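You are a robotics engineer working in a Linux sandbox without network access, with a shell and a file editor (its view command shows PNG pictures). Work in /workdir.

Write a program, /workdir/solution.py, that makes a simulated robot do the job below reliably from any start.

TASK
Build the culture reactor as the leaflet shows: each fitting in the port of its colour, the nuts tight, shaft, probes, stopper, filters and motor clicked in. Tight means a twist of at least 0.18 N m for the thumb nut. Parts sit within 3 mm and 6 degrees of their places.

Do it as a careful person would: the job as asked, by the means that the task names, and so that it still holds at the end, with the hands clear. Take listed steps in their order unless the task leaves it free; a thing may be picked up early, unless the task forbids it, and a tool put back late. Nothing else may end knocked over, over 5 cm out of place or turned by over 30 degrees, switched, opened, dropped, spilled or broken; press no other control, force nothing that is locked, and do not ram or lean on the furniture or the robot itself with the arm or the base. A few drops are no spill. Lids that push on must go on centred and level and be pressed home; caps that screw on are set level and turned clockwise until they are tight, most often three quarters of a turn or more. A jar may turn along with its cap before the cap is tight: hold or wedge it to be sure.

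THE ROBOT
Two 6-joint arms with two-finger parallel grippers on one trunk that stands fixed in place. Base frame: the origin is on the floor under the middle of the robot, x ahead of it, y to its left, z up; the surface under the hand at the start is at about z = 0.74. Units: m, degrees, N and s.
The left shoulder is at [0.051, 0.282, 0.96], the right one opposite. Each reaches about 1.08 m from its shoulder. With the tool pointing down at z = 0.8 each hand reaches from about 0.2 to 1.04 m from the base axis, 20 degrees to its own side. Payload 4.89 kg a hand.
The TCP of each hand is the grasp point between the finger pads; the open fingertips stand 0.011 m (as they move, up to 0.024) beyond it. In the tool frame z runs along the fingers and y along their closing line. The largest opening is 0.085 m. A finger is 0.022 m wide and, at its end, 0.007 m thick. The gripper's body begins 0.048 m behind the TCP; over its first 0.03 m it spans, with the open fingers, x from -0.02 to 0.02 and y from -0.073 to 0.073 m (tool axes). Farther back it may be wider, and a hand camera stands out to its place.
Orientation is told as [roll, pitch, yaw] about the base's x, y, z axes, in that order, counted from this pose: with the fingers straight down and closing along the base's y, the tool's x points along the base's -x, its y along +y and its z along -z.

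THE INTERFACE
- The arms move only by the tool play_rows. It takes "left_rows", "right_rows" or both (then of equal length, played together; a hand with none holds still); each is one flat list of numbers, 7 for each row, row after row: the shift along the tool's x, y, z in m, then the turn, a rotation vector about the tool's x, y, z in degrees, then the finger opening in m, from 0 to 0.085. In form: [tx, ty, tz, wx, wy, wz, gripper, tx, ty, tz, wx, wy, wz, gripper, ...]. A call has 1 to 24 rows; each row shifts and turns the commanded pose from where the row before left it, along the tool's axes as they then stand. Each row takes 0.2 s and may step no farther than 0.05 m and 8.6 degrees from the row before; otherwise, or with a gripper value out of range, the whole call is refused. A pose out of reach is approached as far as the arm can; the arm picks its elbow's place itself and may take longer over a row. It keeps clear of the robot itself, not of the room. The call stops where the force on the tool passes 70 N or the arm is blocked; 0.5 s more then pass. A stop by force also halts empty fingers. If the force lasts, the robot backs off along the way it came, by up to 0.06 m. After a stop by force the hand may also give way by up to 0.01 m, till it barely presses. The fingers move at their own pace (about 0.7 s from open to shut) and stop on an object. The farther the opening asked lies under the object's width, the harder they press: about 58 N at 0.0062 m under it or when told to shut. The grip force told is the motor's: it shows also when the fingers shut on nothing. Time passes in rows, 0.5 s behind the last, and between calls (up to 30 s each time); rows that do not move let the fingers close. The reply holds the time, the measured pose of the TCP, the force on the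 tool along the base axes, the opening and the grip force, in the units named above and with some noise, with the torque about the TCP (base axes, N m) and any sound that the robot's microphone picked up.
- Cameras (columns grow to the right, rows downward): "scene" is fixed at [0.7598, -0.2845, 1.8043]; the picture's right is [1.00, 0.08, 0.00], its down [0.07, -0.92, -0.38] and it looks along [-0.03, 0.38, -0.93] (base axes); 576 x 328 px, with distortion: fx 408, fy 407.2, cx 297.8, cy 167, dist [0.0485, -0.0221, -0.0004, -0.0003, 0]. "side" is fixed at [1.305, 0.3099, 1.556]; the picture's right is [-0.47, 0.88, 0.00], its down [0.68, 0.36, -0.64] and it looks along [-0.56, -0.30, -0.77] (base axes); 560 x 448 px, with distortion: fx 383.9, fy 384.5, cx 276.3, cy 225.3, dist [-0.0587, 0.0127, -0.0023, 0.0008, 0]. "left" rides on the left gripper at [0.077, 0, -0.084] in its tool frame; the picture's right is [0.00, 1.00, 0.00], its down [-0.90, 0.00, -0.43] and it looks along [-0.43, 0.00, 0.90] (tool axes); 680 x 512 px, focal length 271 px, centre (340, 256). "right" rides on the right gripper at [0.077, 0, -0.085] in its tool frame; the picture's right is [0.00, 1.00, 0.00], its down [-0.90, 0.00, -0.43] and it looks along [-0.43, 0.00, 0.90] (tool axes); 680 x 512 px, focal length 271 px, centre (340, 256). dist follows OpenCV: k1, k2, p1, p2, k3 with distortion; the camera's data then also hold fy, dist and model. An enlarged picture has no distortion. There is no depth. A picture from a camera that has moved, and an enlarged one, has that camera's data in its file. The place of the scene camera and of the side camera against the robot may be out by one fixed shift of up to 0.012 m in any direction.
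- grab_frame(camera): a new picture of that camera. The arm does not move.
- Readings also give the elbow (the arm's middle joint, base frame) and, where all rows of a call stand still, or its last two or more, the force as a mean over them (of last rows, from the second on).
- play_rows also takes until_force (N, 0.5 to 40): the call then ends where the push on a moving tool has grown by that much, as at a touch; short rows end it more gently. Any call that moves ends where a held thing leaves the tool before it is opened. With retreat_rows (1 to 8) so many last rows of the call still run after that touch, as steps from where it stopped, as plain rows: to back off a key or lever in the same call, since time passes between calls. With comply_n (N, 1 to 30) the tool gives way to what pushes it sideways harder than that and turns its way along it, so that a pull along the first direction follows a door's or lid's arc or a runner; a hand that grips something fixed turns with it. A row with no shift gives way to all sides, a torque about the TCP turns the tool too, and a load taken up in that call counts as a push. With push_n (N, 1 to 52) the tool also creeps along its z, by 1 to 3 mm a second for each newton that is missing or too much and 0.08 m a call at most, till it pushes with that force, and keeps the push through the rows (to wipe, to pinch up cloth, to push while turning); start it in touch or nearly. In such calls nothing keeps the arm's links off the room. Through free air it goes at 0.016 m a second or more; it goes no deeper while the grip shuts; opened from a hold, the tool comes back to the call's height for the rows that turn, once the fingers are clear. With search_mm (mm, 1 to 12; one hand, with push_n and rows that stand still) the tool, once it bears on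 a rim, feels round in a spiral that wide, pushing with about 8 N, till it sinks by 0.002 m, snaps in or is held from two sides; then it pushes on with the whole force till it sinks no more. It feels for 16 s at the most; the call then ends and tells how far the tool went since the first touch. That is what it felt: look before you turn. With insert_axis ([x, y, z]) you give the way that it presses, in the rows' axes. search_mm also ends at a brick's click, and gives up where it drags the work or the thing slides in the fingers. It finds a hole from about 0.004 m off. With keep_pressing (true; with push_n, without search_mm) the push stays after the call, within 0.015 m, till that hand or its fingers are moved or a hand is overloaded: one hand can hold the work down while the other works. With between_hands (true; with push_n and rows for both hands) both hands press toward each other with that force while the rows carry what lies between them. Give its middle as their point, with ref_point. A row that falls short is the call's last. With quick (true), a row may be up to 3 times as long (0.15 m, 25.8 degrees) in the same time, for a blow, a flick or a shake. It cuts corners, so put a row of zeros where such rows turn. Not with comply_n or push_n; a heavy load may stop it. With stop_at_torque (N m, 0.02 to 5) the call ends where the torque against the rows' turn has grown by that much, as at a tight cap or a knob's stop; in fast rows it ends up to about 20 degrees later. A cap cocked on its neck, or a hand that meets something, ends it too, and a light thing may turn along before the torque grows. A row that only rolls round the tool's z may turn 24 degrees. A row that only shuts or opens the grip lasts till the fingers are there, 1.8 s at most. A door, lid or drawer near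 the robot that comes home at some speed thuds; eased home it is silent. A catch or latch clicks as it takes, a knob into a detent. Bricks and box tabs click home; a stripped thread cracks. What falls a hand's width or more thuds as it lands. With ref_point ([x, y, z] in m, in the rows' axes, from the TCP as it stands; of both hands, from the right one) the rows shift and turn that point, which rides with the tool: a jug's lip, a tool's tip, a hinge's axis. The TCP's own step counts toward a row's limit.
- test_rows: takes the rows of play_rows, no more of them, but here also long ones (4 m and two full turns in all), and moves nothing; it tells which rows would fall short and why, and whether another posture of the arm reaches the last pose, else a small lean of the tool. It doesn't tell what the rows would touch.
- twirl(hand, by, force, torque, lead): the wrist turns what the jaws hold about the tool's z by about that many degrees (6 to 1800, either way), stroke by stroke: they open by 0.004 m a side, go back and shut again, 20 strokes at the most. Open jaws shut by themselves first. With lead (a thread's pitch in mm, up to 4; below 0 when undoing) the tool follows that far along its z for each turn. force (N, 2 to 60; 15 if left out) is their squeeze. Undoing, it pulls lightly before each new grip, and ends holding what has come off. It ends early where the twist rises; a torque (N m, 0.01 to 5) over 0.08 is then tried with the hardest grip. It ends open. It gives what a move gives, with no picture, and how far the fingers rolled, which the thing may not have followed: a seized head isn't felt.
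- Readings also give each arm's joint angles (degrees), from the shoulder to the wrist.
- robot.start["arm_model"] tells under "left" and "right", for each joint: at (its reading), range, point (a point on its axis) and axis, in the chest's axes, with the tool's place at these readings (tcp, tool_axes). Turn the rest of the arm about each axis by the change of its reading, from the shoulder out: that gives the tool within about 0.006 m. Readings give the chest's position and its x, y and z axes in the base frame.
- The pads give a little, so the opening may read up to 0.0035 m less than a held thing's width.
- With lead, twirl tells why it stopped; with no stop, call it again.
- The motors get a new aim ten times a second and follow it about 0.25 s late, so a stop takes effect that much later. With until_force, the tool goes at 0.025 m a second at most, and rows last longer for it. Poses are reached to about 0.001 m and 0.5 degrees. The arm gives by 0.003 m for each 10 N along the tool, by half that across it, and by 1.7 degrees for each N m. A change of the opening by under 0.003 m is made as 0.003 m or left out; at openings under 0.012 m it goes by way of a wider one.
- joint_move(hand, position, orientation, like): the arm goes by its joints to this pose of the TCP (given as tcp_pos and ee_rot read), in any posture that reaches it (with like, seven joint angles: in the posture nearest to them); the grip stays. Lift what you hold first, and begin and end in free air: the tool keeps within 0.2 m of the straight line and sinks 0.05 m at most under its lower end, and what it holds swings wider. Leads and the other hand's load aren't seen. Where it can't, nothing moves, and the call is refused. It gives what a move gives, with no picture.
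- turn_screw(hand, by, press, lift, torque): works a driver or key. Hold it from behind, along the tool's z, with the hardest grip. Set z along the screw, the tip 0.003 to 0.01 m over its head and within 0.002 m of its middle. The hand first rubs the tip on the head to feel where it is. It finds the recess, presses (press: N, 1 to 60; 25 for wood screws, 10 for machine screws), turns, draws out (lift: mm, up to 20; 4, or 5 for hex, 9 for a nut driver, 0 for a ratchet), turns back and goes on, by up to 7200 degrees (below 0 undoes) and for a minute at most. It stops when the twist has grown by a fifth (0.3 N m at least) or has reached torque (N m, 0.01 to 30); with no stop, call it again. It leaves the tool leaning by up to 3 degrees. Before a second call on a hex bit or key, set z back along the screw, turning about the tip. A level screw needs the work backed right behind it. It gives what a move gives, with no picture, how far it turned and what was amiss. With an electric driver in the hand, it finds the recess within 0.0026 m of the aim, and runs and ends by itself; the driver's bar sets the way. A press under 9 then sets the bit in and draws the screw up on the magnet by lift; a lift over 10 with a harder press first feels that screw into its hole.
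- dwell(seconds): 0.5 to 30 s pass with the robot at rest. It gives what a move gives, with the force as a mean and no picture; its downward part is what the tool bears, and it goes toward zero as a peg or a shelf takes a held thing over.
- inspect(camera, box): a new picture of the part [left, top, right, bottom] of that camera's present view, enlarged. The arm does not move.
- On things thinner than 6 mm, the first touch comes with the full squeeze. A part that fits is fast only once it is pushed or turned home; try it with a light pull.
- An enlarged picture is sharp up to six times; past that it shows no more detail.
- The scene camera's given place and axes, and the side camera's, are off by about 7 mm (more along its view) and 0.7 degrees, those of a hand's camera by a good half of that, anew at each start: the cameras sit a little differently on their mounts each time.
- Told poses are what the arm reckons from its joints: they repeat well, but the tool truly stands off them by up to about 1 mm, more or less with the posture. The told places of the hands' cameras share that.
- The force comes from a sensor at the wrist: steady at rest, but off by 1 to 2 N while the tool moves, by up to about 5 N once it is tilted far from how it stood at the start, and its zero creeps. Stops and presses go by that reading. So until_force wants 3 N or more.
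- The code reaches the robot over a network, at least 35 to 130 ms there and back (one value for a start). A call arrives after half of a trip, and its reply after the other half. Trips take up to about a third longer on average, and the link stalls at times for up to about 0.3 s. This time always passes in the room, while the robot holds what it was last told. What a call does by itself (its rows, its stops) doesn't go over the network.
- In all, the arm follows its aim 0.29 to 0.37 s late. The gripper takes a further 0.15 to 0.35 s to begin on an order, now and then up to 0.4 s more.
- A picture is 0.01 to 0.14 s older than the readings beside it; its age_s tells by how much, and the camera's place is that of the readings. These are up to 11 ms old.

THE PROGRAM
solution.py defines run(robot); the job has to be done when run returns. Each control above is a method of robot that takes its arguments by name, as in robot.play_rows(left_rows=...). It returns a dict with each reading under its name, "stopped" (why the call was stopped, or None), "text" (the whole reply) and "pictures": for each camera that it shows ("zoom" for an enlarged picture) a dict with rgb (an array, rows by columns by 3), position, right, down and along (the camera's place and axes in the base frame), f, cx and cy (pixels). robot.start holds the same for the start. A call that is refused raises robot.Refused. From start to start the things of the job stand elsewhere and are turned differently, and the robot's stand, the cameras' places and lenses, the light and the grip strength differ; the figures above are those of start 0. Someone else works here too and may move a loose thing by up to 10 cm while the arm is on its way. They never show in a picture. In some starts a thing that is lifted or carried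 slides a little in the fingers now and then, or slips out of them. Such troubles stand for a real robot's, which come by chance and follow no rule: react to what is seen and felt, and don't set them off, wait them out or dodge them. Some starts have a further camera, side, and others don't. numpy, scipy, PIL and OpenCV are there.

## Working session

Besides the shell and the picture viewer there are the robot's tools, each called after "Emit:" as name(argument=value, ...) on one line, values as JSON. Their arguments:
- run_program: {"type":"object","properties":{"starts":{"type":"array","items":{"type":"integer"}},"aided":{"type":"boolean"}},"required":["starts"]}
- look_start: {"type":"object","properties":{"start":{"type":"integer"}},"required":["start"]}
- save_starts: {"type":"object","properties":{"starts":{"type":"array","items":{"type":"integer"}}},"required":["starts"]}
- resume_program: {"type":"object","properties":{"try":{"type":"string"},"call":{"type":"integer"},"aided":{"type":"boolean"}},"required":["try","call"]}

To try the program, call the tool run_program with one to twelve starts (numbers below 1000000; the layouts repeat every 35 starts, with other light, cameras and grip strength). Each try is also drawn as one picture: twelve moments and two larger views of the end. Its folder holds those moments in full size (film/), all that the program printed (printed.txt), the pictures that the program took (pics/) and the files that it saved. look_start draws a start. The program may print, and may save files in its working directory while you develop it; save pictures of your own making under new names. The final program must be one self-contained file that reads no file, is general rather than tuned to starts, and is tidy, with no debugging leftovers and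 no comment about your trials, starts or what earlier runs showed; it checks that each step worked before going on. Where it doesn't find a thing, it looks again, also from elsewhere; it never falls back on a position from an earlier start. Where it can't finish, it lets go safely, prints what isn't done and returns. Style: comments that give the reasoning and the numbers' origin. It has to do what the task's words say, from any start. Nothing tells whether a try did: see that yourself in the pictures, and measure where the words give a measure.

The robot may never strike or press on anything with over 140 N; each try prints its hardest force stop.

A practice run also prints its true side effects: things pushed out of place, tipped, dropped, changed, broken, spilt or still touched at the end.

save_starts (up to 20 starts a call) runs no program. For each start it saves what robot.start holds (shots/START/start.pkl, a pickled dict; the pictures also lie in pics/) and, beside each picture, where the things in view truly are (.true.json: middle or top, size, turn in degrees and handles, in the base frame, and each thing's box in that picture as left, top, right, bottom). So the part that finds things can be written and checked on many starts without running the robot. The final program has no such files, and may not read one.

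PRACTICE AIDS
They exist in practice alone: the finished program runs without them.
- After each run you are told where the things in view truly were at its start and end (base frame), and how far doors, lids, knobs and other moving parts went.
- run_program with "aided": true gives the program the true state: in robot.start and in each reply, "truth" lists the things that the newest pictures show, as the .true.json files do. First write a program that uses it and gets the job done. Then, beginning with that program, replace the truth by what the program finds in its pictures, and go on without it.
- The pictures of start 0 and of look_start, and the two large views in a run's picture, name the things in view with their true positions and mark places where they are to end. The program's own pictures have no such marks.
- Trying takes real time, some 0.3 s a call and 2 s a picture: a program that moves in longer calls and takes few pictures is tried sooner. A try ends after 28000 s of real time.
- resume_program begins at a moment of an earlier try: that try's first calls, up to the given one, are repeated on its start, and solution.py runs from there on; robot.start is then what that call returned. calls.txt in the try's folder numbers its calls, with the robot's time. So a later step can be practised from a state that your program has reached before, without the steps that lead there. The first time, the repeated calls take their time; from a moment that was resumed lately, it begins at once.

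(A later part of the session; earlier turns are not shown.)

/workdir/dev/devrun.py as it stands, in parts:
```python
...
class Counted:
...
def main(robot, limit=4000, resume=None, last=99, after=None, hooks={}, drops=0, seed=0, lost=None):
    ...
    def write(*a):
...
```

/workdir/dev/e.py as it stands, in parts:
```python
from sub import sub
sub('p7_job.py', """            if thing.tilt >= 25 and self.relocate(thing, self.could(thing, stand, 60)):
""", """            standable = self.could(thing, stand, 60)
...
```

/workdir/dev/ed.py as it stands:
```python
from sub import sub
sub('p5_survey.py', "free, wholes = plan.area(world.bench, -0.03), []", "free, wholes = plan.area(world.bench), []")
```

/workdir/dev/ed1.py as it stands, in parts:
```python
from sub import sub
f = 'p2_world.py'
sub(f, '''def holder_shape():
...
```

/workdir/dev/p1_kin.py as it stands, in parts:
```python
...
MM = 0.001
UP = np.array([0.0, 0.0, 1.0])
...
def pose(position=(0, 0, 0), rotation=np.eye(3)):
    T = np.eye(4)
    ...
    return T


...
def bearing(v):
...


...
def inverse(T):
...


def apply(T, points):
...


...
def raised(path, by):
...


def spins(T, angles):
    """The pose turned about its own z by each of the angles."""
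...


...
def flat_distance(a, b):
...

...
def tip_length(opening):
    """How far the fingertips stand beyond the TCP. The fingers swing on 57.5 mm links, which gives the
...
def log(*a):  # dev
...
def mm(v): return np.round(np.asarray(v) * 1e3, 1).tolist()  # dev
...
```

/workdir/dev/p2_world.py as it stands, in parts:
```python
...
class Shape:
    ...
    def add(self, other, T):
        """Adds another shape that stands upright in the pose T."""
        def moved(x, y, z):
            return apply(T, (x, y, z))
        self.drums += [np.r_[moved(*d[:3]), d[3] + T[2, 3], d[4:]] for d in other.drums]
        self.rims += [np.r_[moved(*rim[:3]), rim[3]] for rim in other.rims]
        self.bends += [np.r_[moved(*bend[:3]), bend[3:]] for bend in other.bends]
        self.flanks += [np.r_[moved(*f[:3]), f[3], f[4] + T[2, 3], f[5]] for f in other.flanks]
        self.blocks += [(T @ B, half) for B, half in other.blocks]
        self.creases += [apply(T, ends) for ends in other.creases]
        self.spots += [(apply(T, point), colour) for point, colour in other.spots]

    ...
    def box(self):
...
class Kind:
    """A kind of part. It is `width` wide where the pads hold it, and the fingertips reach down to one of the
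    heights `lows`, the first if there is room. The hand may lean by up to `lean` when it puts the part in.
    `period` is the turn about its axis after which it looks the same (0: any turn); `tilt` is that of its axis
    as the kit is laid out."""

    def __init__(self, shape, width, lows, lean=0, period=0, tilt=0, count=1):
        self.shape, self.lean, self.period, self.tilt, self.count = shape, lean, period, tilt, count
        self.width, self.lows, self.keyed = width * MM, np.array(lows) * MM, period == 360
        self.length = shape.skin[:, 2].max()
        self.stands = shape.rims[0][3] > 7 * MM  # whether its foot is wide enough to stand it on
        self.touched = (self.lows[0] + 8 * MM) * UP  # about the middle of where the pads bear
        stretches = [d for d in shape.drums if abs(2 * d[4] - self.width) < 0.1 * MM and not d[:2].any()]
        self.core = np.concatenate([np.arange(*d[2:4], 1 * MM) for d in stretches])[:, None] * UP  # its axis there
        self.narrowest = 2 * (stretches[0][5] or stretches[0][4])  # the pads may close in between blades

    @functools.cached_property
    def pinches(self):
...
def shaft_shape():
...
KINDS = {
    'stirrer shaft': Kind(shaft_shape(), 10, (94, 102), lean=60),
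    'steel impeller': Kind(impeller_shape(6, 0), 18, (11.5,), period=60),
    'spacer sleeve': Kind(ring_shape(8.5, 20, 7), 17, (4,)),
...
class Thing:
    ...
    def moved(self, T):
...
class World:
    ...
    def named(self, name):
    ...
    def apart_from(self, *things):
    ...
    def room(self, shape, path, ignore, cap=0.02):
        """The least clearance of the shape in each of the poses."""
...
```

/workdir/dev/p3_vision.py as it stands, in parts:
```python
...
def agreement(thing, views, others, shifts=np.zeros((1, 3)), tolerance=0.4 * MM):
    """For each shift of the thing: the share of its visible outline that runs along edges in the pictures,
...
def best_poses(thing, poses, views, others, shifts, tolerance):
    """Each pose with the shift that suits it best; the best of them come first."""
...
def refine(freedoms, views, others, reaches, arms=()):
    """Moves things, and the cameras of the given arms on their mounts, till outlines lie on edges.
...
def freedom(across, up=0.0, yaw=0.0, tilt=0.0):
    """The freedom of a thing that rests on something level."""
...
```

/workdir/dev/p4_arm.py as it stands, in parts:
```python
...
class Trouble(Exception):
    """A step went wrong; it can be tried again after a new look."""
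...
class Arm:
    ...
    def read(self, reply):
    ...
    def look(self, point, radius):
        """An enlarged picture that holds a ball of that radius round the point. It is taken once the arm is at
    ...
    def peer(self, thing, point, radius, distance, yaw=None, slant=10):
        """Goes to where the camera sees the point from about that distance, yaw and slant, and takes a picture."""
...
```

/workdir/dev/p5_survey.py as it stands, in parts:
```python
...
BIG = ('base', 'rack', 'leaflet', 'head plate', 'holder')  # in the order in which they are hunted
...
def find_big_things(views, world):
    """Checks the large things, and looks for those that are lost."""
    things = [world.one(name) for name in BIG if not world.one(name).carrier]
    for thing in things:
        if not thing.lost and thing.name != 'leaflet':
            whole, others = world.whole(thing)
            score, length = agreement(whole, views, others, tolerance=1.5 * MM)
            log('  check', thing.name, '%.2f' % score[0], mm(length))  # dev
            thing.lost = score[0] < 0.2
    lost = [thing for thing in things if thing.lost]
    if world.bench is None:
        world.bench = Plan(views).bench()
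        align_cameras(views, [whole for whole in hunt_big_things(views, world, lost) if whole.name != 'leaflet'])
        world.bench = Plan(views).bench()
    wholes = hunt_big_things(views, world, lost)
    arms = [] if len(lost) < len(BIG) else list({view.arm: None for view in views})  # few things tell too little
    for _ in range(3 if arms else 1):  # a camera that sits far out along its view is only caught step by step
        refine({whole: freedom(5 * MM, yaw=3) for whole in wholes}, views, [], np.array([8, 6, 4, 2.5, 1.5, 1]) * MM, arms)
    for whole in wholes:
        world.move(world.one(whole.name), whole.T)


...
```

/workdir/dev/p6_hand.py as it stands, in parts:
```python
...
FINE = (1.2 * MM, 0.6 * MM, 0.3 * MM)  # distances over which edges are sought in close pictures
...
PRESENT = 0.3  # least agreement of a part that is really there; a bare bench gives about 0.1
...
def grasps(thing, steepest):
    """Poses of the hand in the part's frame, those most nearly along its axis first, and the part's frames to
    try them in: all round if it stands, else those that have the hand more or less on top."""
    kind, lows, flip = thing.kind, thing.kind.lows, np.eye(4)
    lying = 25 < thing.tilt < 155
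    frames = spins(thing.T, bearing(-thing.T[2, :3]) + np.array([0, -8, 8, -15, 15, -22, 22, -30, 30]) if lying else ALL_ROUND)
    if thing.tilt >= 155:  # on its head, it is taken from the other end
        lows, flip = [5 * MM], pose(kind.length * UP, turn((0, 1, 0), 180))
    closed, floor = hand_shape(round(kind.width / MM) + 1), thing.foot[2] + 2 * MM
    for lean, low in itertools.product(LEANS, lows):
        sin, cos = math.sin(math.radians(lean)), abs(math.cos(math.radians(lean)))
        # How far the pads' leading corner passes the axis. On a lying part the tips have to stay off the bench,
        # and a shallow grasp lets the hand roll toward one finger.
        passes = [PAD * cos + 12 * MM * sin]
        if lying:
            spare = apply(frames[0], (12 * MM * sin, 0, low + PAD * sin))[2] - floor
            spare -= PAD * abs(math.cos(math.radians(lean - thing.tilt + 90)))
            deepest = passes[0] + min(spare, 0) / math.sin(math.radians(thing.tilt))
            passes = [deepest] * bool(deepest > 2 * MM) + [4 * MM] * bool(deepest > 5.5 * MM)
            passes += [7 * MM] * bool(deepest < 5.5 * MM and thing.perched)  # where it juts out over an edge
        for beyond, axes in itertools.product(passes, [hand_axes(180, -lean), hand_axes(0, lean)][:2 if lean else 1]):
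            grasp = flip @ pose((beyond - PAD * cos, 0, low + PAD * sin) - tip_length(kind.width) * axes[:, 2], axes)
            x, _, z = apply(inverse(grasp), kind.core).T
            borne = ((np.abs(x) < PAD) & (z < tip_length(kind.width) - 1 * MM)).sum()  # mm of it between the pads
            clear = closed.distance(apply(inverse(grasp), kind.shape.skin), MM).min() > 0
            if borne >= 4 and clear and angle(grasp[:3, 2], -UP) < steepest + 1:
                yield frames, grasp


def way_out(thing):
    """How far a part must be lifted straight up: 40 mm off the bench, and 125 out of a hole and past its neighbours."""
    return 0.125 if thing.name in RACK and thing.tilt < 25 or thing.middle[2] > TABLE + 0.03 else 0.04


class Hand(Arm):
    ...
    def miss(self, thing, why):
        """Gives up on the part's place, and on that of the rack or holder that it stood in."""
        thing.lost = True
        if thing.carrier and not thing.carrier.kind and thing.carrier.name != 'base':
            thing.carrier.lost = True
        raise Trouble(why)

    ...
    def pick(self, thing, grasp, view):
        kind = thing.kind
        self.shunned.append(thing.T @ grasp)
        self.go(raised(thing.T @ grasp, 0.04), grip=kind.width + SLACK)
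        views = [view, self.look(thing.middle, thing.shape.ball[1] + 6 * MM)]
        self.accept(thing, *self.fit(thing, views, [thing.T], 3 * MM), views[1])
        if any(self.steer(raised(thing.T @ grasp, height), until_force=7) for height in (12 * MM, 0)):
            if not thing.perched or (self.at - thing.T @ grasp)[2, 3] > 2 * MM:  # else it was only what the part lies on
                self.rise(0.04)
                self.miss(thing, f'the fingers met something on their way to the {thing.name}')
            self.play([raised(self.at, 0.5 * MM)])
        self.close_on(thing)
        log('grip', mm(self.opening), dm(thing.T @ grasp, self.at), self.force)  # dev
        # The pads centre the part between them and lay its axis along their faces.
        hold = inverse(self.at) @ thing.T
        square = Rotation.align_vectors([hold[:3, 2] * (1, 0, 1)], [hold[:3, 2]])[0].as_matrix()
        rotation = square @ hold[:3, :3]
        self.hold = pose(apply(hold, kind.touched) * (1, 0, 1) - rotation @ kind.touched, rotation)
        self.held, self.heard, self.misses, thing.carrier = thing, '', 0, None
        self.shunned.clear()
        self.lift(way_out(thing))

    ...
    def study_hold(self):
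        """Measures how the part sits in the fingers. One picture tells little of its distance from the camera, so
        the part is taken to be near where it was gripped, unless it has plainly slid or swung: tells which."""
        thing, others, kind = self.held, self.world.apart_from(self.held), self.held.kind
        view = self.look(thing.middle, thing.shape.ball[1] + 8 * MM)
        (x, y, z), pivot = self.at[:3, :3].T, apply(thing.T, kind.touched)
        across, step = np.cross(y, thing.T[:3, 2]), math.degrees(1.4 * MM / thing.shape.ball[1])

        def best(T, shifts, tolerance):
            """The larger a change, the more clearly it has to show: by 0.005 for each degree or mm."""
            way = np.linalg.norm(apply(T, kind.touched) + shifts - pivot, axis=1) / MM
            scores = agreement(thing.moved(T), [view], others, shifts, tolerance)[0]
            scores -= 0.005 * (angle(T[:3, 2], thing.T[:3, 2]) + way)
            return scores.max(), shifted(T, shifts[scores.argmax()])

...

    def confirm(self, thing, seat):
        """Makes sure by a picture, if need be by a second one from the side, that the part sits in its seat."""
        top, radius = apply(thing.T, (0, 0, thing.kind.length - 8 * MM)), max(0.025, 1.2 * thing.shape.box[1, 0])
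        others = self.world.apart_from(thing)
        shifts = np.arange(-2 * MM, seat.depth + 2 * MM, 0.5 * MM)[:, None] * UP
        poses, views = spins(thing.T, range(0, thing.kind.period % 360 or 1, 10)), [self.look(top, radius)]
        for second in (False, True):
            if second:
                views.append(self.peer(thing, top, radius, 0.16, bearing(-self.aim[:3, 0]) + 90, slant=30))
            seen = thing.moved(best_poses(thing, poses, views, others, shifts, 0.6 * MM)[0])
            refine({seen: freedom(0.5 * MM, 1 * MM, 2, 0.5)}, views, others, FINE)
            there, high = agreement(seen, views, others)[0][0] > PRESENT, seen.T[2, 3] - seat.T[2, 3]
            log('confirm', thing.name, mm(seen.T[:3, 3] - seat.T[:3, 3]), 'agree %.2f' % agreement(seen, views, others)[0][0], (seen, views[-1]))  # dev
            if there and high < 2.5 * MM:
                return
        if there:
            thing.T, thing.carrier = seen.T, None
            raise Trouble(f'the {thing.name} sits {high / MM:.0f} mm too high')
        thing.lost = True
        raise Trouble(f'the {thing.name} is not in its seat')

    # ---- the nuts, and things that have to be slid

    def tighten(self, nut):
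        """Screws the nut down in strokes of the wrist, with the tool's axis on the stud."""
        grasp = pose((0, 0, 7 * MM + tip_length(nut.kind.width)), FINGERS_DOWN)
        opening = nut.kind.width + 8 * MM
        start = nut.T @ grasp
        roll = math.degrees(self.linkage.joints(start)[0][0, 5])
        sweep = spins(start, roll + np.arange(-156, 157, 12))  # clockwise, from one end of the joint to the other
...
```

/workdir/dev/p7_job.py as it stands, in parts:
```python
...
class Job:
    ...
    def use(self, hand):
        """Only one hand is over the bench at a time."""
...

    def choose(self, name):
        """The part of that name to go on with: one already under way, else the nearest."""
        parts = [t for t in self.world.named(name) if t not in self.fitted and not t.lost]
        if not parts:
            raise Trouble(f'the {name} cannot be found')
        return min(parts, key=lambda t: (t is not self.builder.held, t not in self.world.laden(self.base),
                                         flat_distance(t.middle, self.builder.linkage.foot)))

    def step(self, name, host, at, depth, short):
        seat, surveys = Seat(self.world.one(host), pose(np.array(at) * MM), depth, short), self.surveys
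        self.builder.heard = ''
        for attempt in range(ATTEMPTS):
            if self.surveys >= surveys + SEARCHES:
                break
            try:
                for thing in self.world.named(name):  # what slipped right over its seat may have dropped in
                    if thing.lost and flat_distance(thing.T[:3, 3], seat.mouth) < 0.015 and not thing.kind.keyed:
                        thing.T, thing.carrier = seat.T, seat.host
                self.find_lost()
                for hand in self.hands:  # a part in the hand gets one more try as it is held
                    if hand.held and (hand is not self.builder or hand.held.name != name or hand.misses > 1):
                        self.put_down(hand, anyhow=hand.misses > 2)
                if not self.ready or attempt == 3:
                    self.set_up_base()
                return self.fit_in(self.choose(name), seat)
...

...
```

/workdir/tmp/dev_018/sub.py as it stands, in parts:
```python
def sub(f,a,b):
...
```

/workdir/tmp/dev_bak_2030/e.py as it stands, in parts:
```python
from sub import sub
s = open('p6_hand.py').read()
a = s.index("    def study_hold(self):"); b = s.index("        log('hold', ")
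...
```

```bash
cd /workdir/dev; grep -n "touched" p*.py t*.py | cut -c1-170; sed -n 248,254p p6_hand.py; cat > e1.py <<'E'
from sub import sub
sub('p2_world.py', '''    heights `lows`, the first if there is room. The hand may lean by up to `lean` when it puts the part in.
    `period` is the turn about its axis after which it looks the same (0: any turn); `tilt` is that of its axis
    as the kit is laid out."""

    def __init__(self, shape, width, lows, lean=0, period=0, tilt=0, count=1):
        self.shape, self.lean, self.period, self.tilt, self.count = shape, lean, period, tilt, count
        self.width, self.lows, self.keyed = width * MM, np.array(lows) * MM, period == 360
''', '''    heights `lows`, the first if there is room; `lying` gives others for when it lies. The hand may lean by up to
    `lean` when it puts the part in. `period` is the turn about its axis after which it looks the same (0: any
    turn); `tilt` is that of its axis as the kit is laid out."""

    def __init__(self, shape, width, lows, lying=None, lean=0, period=0, tilt=0, count=1):
        self.shape, self.lean, self.period, self.tilt, self.count = shape, lean, period, tilt, count
        self.width, self.keyed = width * MM, period == 360
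        self.lows, self.lying = np.array(lows) * MM, np.array(lying or lows) * MM
''')
sub('p2_world.py', '''        self.touched = (self.lows[0] + 8 * MM) * UP  # about the middle of where the pads bear
''', '')
sub('p2_world.py', '''    'stirrer shaft': Kind(shaft_shape(), 10, (94, 102), lean=60),
''', '''    'stirrer shaft': Kind(shaft_shape(), 10, (94, 102), (54, 66), lean=60),  # too heavy to hold level by its end
''')
sub('p6_hand.py', '''    kind, lows, flip = thing.kind, thing.kind.lows, np.eye(4)
    lying = 25 < thing.tilt < 155
''', '''    kind, lying = thing.kind, 25 < thing.tilt < 155
    lows, flip = kind.lying if lying else kind.lows, np.eye(4)
''')
sub('p6_hand.py', '''def way_out(thing):''', '''def touched(kind, hold):
    """The point of a held part's axis that is nearest to the middle of the pads."""
    return apply(inverse(hold), (tip_length(kind.width) - 8 * MM) * UP) * UP


def way_out(thing):''')
sub('p6_hand.py', '''        rotation = square @ hold[:3, :3]
        self.hold = pose(apply(hold, kind.touched) * (1, 0, 1) - rotation @ kind.touched, rotation)
''', '''        rotation, point = square @ hold[:3, :3], touched(kind, hold)
        self.hold = pose(apply(hold, point) * (1, 0, 1) - rotation @ point, rotation)
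''')
sub('p6_hand.py', '''        (x, y, z), pivot = self.at[:3, :3].T, apply(thing.T, kind.touched)
''', '''        (x, y, z), point = self.at[:3, :3].T, touched(kind, self.hold)
        pivot = apply(thing.T, point)
''')
sub('p6_hand.py', "apply(T, kind.touched)", "apply(T, point)")
a = open('p6_hand.py').read(); i = a.index('    def confirm('); j = a.index('    # ---- the nuts')
a = a[:i] + '''    def confirm(self, thing, seat):
        """Makes sure by a picture that the part sits in its seat. Failing that it also looks from the side, and
        then at the seat's mouth, where the part may have stuck."""
        radius, others, views = max(0.025, 1.2 * thing.shape.box[1, 0]), self.world.apart_from(thing), []
        stuck = None
        for height, aside in ((0, False), (0, True), (seat.depth - 8 * MM, True)):
            T, yaw = raised(thing.T, height), bearing(-self.aim[:3, 0]) + 90
            top = apply(T, (0, 0, thing.kind.length - 8 * MM))
            views.append(self.peer(thing, top, radius, 0.16, yaw, slant=30) if aside else self.look(top, radius))
            shifts = np.arange(-2 * MM - min(height, 0.02), min(seat.depth - height, 0.02) + 2 * MM, 0.5 * MM)[:, None] * UP
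            poses = spins(T, range(0, thing.kind.period % 360 or 1, 10))
            seen = thing.moved(best_poses(thing, poses, views, others, shifts, 0.6 * MM)[0])
            refine({seen: freedom(0.5 * MM, 1 * MM, 2, 3 if height else 0.5)}, views, others, FINE)
            score, length = agreement(seen, views, others)
            log('confirm', thing.name, mm(seen.T[:3, 3] - seat.T[:3, 3]), 'agree %.2f' % score[0], mm(length), (seen, views[-1]))  # dev
            if score[0] > PRESENT and seen.T[2, 3] - seat.T[2, 3] < 2.5 * MM:
                return
            if aside and score[0] > PRESENT:
                thing.T, thing.carrier = seen.T, None
                raise Trouble(f'the {thing.name} sits {(seen.T - seat.T)[2, 3] / MM:.0f} mm too high')
        thing.lost, thing.carrier = True, None if thing.name in BIG else thing.carrier
        raise Trouble(f'the {thing.name} is not in its seat')

'''.replace("        stuck = None\n", "") + a[j:]
open('p6_hand.py', 'w').write(a)
sub('p7_job.py', '''                for thing in self.world.named(name):  # what slipped right over its seat may have dropped in
                    if thing.lost and flat_distance(thing.T[:3, 3], seat.mouth) < 0.015 and not thing.kind.keyed:
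                        thing.T, thing.carrier = seat.T, seat.host
''', '''                for thing in self.world.named(name):
                    if thing.lost and (flat_distance(thing.middle, seat.mouth) < 0.03 or self.surveys > surveys + 2):
                        self.look_in_seat(thing, seat)
''')
sub('p7_job.py', '''    def choose(self, name):''', '''    def look_in_seat(self, thing, seat):
        """What slipped over its seat may have dropped in, where it hardly shows from afar."""
        if self.ready and not self.base.lost:
            thing.T, thing.carrier, thing.lost = seat.T, seat.host, False
            try:
                self.use(self.builder).confirm(thing, seat)
            except Trouble:
                thing.lost = thing.lost or thing.carrier is seat.host

    def choose(self, name):''')
E
./py e1.py; cat t7.py | head -70
```

```text
p2_world.py:260:        self.touched = (self.lows[0] + 8 * MM) * UP  # about the middle of where the pads bear
p6_hand.py:211:        self.hold = pose(apply(hold, kind.touched) * (1, 0, 1) - rotation @ kind.touched, rotation)
p6_hand.py:237:        (x, y, z), pivot = self.at[:3, :3].T, apply(thing.T, kind.touched)
p6_hand.py:242:            way = np.linalg.norm(apply(T, kind.touched) + shifts - pivot, axis=1) / MM
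t11.py:19:        x, y, z = h.at[:3, :3].T; pv = apply(T1, t.kind.touched); a = rng.uniform(0, 6.3); d = rng.uniform(2, 5) * MM * (x * np.cos(a) + z * np.sin(a)); sw = rn
t14.py:16:    x, y, z = h.at[:3, :3].T; pv = apply(T1, t.kind.touched); a = rng.uniform(0, 6.3); d = rng.uniform(2, 4) * MM * (x * np.cos(a) + z * np.sin(a)); sw = rng.no
            trial = thing.moved(T)
            columns = [[*shift, 0, 0, 0] for shift in (slide * x, 0.4 * MM * y, slide * z)]
            columns += [[*np.cross(w, trial.middle - pivot), *w] for w in np.radians([swing * y, swing * across, 3 * T[:3, 2]])]
            refine({trial: np.array(columns).T}, [view], others, FINE)
            return best(trial.T, np.zeros((1, 3)), 0.4 * MM)

        def search(poses, shifts, count, *freedoms):
"""offline planning check on a saved survey: which parts can go in directly, which need relocation"""
import os; os.environ['OMP_NUM_THREADS'] = os.environ['OPENBLAS_NUM_THREADS'] = '1'
from dv import *
from p7_job import *
import p1_kin, builtins, io, contextlib
from fake import Fake
cv2.setNumThreads(1)
def stock(s):
    job = Job(Fake(s)); w = job.world
    try: state, w.bench = pickle.load(open('/workdir/data/s_%d.pkl' % s, 'rb'))
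    except FileNotFoundError:
        V, arms = load(s); find_big_things(V, w); find_small_parts(V, w, [])
        state = [(t.name, t.T, t.lost, t.carrier and w.things.index(t.carrier)) for t in w.things]; pickle.dump((state, w.bench), open('/workdir/data/s_%d.pkl' % s, 'wb'))
    for t, (n, T, lost, c) in zip(w.things, state): t.T, t.lost, t.carrier = T, lost, None if c is None else w.things[c]
    return job
class Blank:
    def __init__(s, arm): s.arm = arm
def dry(job):
    H = Hand
    H.picture = lambda s, box: Blank(s); H.fit = lambda s, t, *a: (t.moved(t.T), 1); H.accept = lambda s, *a: None; H.study_hold = lambda s: None; H.sight = lambda s, seat: None; H.confirm = lambda s, *a: None; H.clicked = lambda s: s.heard == 'x'
    def mb(s, yaws):
        h, b = s.use(s.builder), s.base; top = b.T[:3, 3] + .11 * UP
        for k, y in enumerate(yaws): h.peer(b, top, .1, (.19, .28)[k % 2], bearing(top - h.linkage.foot) + y, (25, 10)[k % 2])
    Job.measure_base = mb; Job.find_lost = lambda s: None
    pick, press = H.pick, H.press
    def pk(s, t, g, v): s.robot.width = t.kind.width; return pick(s, t, g, v)
    def pr(s, t): press(s, t); s.heard = 'x'
    steer = H.steer
    def sr(s, T, **k): return steer(s, T, **k) or k.get('until_force') == 5
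    if not hasattr(H, 'patched'): H.steer = sr; H.tighten = lambda s, n, f=H.tighten: (setattr(s.robot, 'width', .026), f(s, n)); H.pick = pk; H.press = pr; H.patched = 1
    with contextlib.redirect_stdout(io.StringIO()):
        for st in job.stages(): st()
        job.builder.park()
if __name__ == '__main__':
    import p7_job; p7_job.ATTEMPTS = 2
    for s in map(int, sys.argv[1:]):
        job = stock(s); out = [t.name + ' LOST' for t in job.world.things if t.lost]; t0 = time.process_time()
        p1_kin.LOG[:] = [lambda *a: out.append(' '.join(map(str, (a[1][:5], a[2][5:]) if a[0] == 'pick' else ('MOVE', a[1][:5], a[2][0], a[4][5:]) if a[0] == 'relocate' else a))) if a[0] in ('relocate', 'draw', 'TROUBLE') or a[0] == 'pick' and a[2] != 'lean 0' else None]
        try: dry(job)
        except Trouble as e: out.append('FAIL ' + str(e))
        print(s, job.builder.side, 'cpu %.0f rows %d' % (time.process_time() - t0, job.builder.robot.n), ' | '.join(out), flush=True)
```

```bash
cd /workdir/dev; cat > e1.py <<'E'
from sub import sub
sub('p6_hand.py', '''            shifts = np.arange(-2 * MM - min(height, 0.02), min(seat.depth - height, 0.02) + 2 * MM, 0.5 * MM)[:, None] * UP
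''', '''            shifts = (np.arange(-2 * MM, seat.depth + 2 * MM, 0.5 * MM) - height)[:, None] * UP
''')
sub('p6_hand.py', '''        thing.lost, thing.carrier = True, None if thing.name in BIG else thing.carrier
''', '''        thing.lost = True
''')
sub('p5_survey.py', '''    things = [world.one(name) for name in BIG if not world.one(name).carrier]
    for thing in things:
''', '''    things = [thing for thing in map(world.one, BIG) if thing.lost or not thing.carrier]
    for thing in things:
        thing.carrier = None
''')
E
./py e1.py; (timeout 550 ./py t7.py 12 0 3 7 15 22 29 > /tmp/o1 2>&1 &); cat t32.py; ./py t32.py "13,'stirrer shaft',('rack',0,0,0)" 2>&1 | tail -5 | cut -c1-400; cat /tmp/o1 | cut -c1-300
```

```text
"""offline recovery plans: layout, then cases name:where"""
from t7 import *
import p7_job, random
def settle(s, thing, seen, score, view):
    k = KINDS[thing.name]
    if thing.carrier or thing.foot[2] > TABLE + .004 or getattr(thing, 'keep', None) is thing.T: return
    rests = [0, 108, 180] if thing.name == 'plastic impeller' else k.rests
    t = min(rests, key=lambda r: abs(r - thing.tilt) - 10 * (r == 0))
    if abs(t - thing.tilt) > 3: print('    settles %.0f -> %.0f' % (thing.tilt, t), file=sys.stderr); thing.T = standing(*thing.middle[:2], yaw=bearing(thing.T[:3, 2])) @ k.rest(t, 0)
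def case(s, name, where):
    job = stock(s); st = ALL[:]; n = [x[0] for x in st].index(name); p7_job.STEPS[:] = st[:n]; p1_kin.LOG[:] = []; dry(job); p7_job.STEPS[:] = st
    Hand.accept = settle; Job.find_lost = lambda s: [setattr(t, 'lost', False) for t in s.world.things]
    w = job.world; t = job.choose(name); rack = w.one('rack'); k = t.kind; t.carrier = None
    if where[0] == 'rack': t.T = rack.T @ standing(where[1] * MM, where[2] * MM, RACK_TOP * MM, where[3]) @ k.rest(k.rests[0], 0)
    elif where[0] == 'lean': t.T = rack.T @ standing(where[1] * MM, where[2] * MM, 0, where[3]) @ k.rest(where[4], 0)
    elif where[0] == 'base': t.T = job.base.T @ standing(where[1] * MM, where[2] * MM, where[3] * MM, where[4]) @ k.rest(where[5], 0)
    else: t.T = standing(*job.free_spots(t)[0], yaw=where[2]) @ k.rest(where[1], 0)
    t.keep = t.T; out = []; t0 = time.process_time()
    p1_kin.LOG[:] = [lambda *a: out.append('%s@%.0f' % (' '.join(map(str, a[:3] + a[4:] if a[0] == 'relocate' else a[:3])), time.process_time() - t0)) if a[0].strip() in ('relocate', 'TROUBLE', 'pick', 'shoved', 'sidestep', 'put down') else None]
    try:
        with contextlib.redirect_stdout(io.StringIO()): job.step(*st[n])
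    except Trouble as e: out.append('FAIL')
    print(s, name, where, 'room %.1f' % (1e3 * w.room(t.shape, raised(t.keep[None], 2 * MM), [t])[0]), '::', ' | '.join(out), flush=True)
ALL = p7_job.STEPS[:]; p7_job.ATTEMPTS = 1
if __name__ == '__main__':
    for a in sys.argv[1:]: case(*eval(a))
    settles 80 -> 87
13 stirrer shaft ('rack', 0, 0, 0) room 1.9 :: relocate blanking stopper left lean 90 tilt 90 to 90@8 | relocate temperature probe right lean 60 tilt 0 to 80@53 | relocate stirrer shaft right lean 75 tilt 90 to 90@88 | pick stirrer shaft lean 30@89
12 left cpu 33 rows 1868 stirr 22 | MOVE thumb l 22 | MOVE blank l 90 | blank 60 | tempe 12 | oxyge 12 | air p 12 | filte 60 | filte 60 | MOVE motor l 60
0 left cpu 25 rows 1771 head  30 | MOVE thumb l 12 | blank 30 | filte 30 | filte 30 | MOVE motor l 60
3 left cpu 30 rows 1899 head  22 | MOVE blank l 105 | blank 52 | filte 30 | MOVE filte l 90 | filte 30 | MOVE motor l 60
```

```bash
cd /workdir/dev; ./py t32.py "5,'stirrer shaft',('bench',90,40)" "20,'stirrer shaft',('bench',90,130)" "31,'stirrer shaft',('bench',90,-100)" "9,'stirrer shaft',('bench',90,0)" "12,'stirrer shaft',('bench',90,70)" 2>&1 | tail -8 | cut -c1-400; cat /tmp/o1 | cut -c1-200
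```

```text
5 stirrer shaft ('bench', 90, 40) room 3.9 :: relocate plastic impeller left lean 0 tilt 0 to 0@3 | pick stirrer shaft lean 45@6
20 stirrer shaft ('bench', 90, 130) room 3.9 :: relocate stirrer shaft left lean 60 tilt 90 to 0@5 | pick stirrer shaft lean 0@6
31 stirrer shaft ('bench', 90, -100) room 3.9 :: relocate steel impeller left lean 0 tilt 0 to 0@2 | relocate thumb nut left lean 45 tilt 0 to 0@5 | pick stirrer shaft lean 30@7
9 stirrer shaft ('bench', 90, 0) room 3.9 :: relocate stirrer shaft left lean 60 tilt 90 to 0@5 | pick stirrer shaft lean 0@6
12 stirrer shaft ('bench', 90, 70) room 3.9 :: pick stirrer shaft lean 38@3
12 left cpu 33 rows 1868 stirr 22 | MOVE thumb l 22 | MOVE blank l 90 | blank 60 | tempe 12 | oxyge 12 | air p 12 | filte 60 | filte 60 | MOVE motor l 60
0 left cpu 25 rows 1771 head  30 | MOVE thumb l 12 | blank 30 | filte 30 | filte 30 | MOVE motor l 60
3 left cpu 30 rows 1899 head  22 | MOVE blank l 105 | blank 52 | filte 30 | MOVE filte l 90 | filte 30 | MOVE motor l 60
7 left cpu 21 rows 1788 MOVE steel l 12 | blank 30 | filte 30 | filte 30 | MOVE motor l 60
15 left cpu 30 rows 2037 draw [-120.0, 50.0, 0.0] ['steel impeller'] | MOVE steel l 0 | draw [-120.0, 50.0, 0.0] [] | head  30 | MOVE drive r 0 | blank 45 | oxyge 12 | air p 12 | filte 30 | filte 60 |
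```

```bash
cd /workdir; sleep 45; cat /tmp/o1 | tail -2 | cut -c1-200; cat > solution.py <<'E'
import sys; sys.path.insert(0,'/workdir/dev'); import devrun
def run(robot): devrun.main(robot, 4200)
E
```

```text
7 left cpu 21 rows 1788 MOVE steel l 12 | blank 30 | filte 30 | filte 30 | MOVE motor l 60
15 left cpu 30 rows 2037 draw [-120.0, 50.0, 0.0] ['steel impeller'] | MOVE steel l 0 | draw [-120.0, 50.0, 0.0] [] | head  30 | MOVE drive r 0 | blank 45 | oxyge 12 | air p 12 | filte 30 | filte 60 |
```

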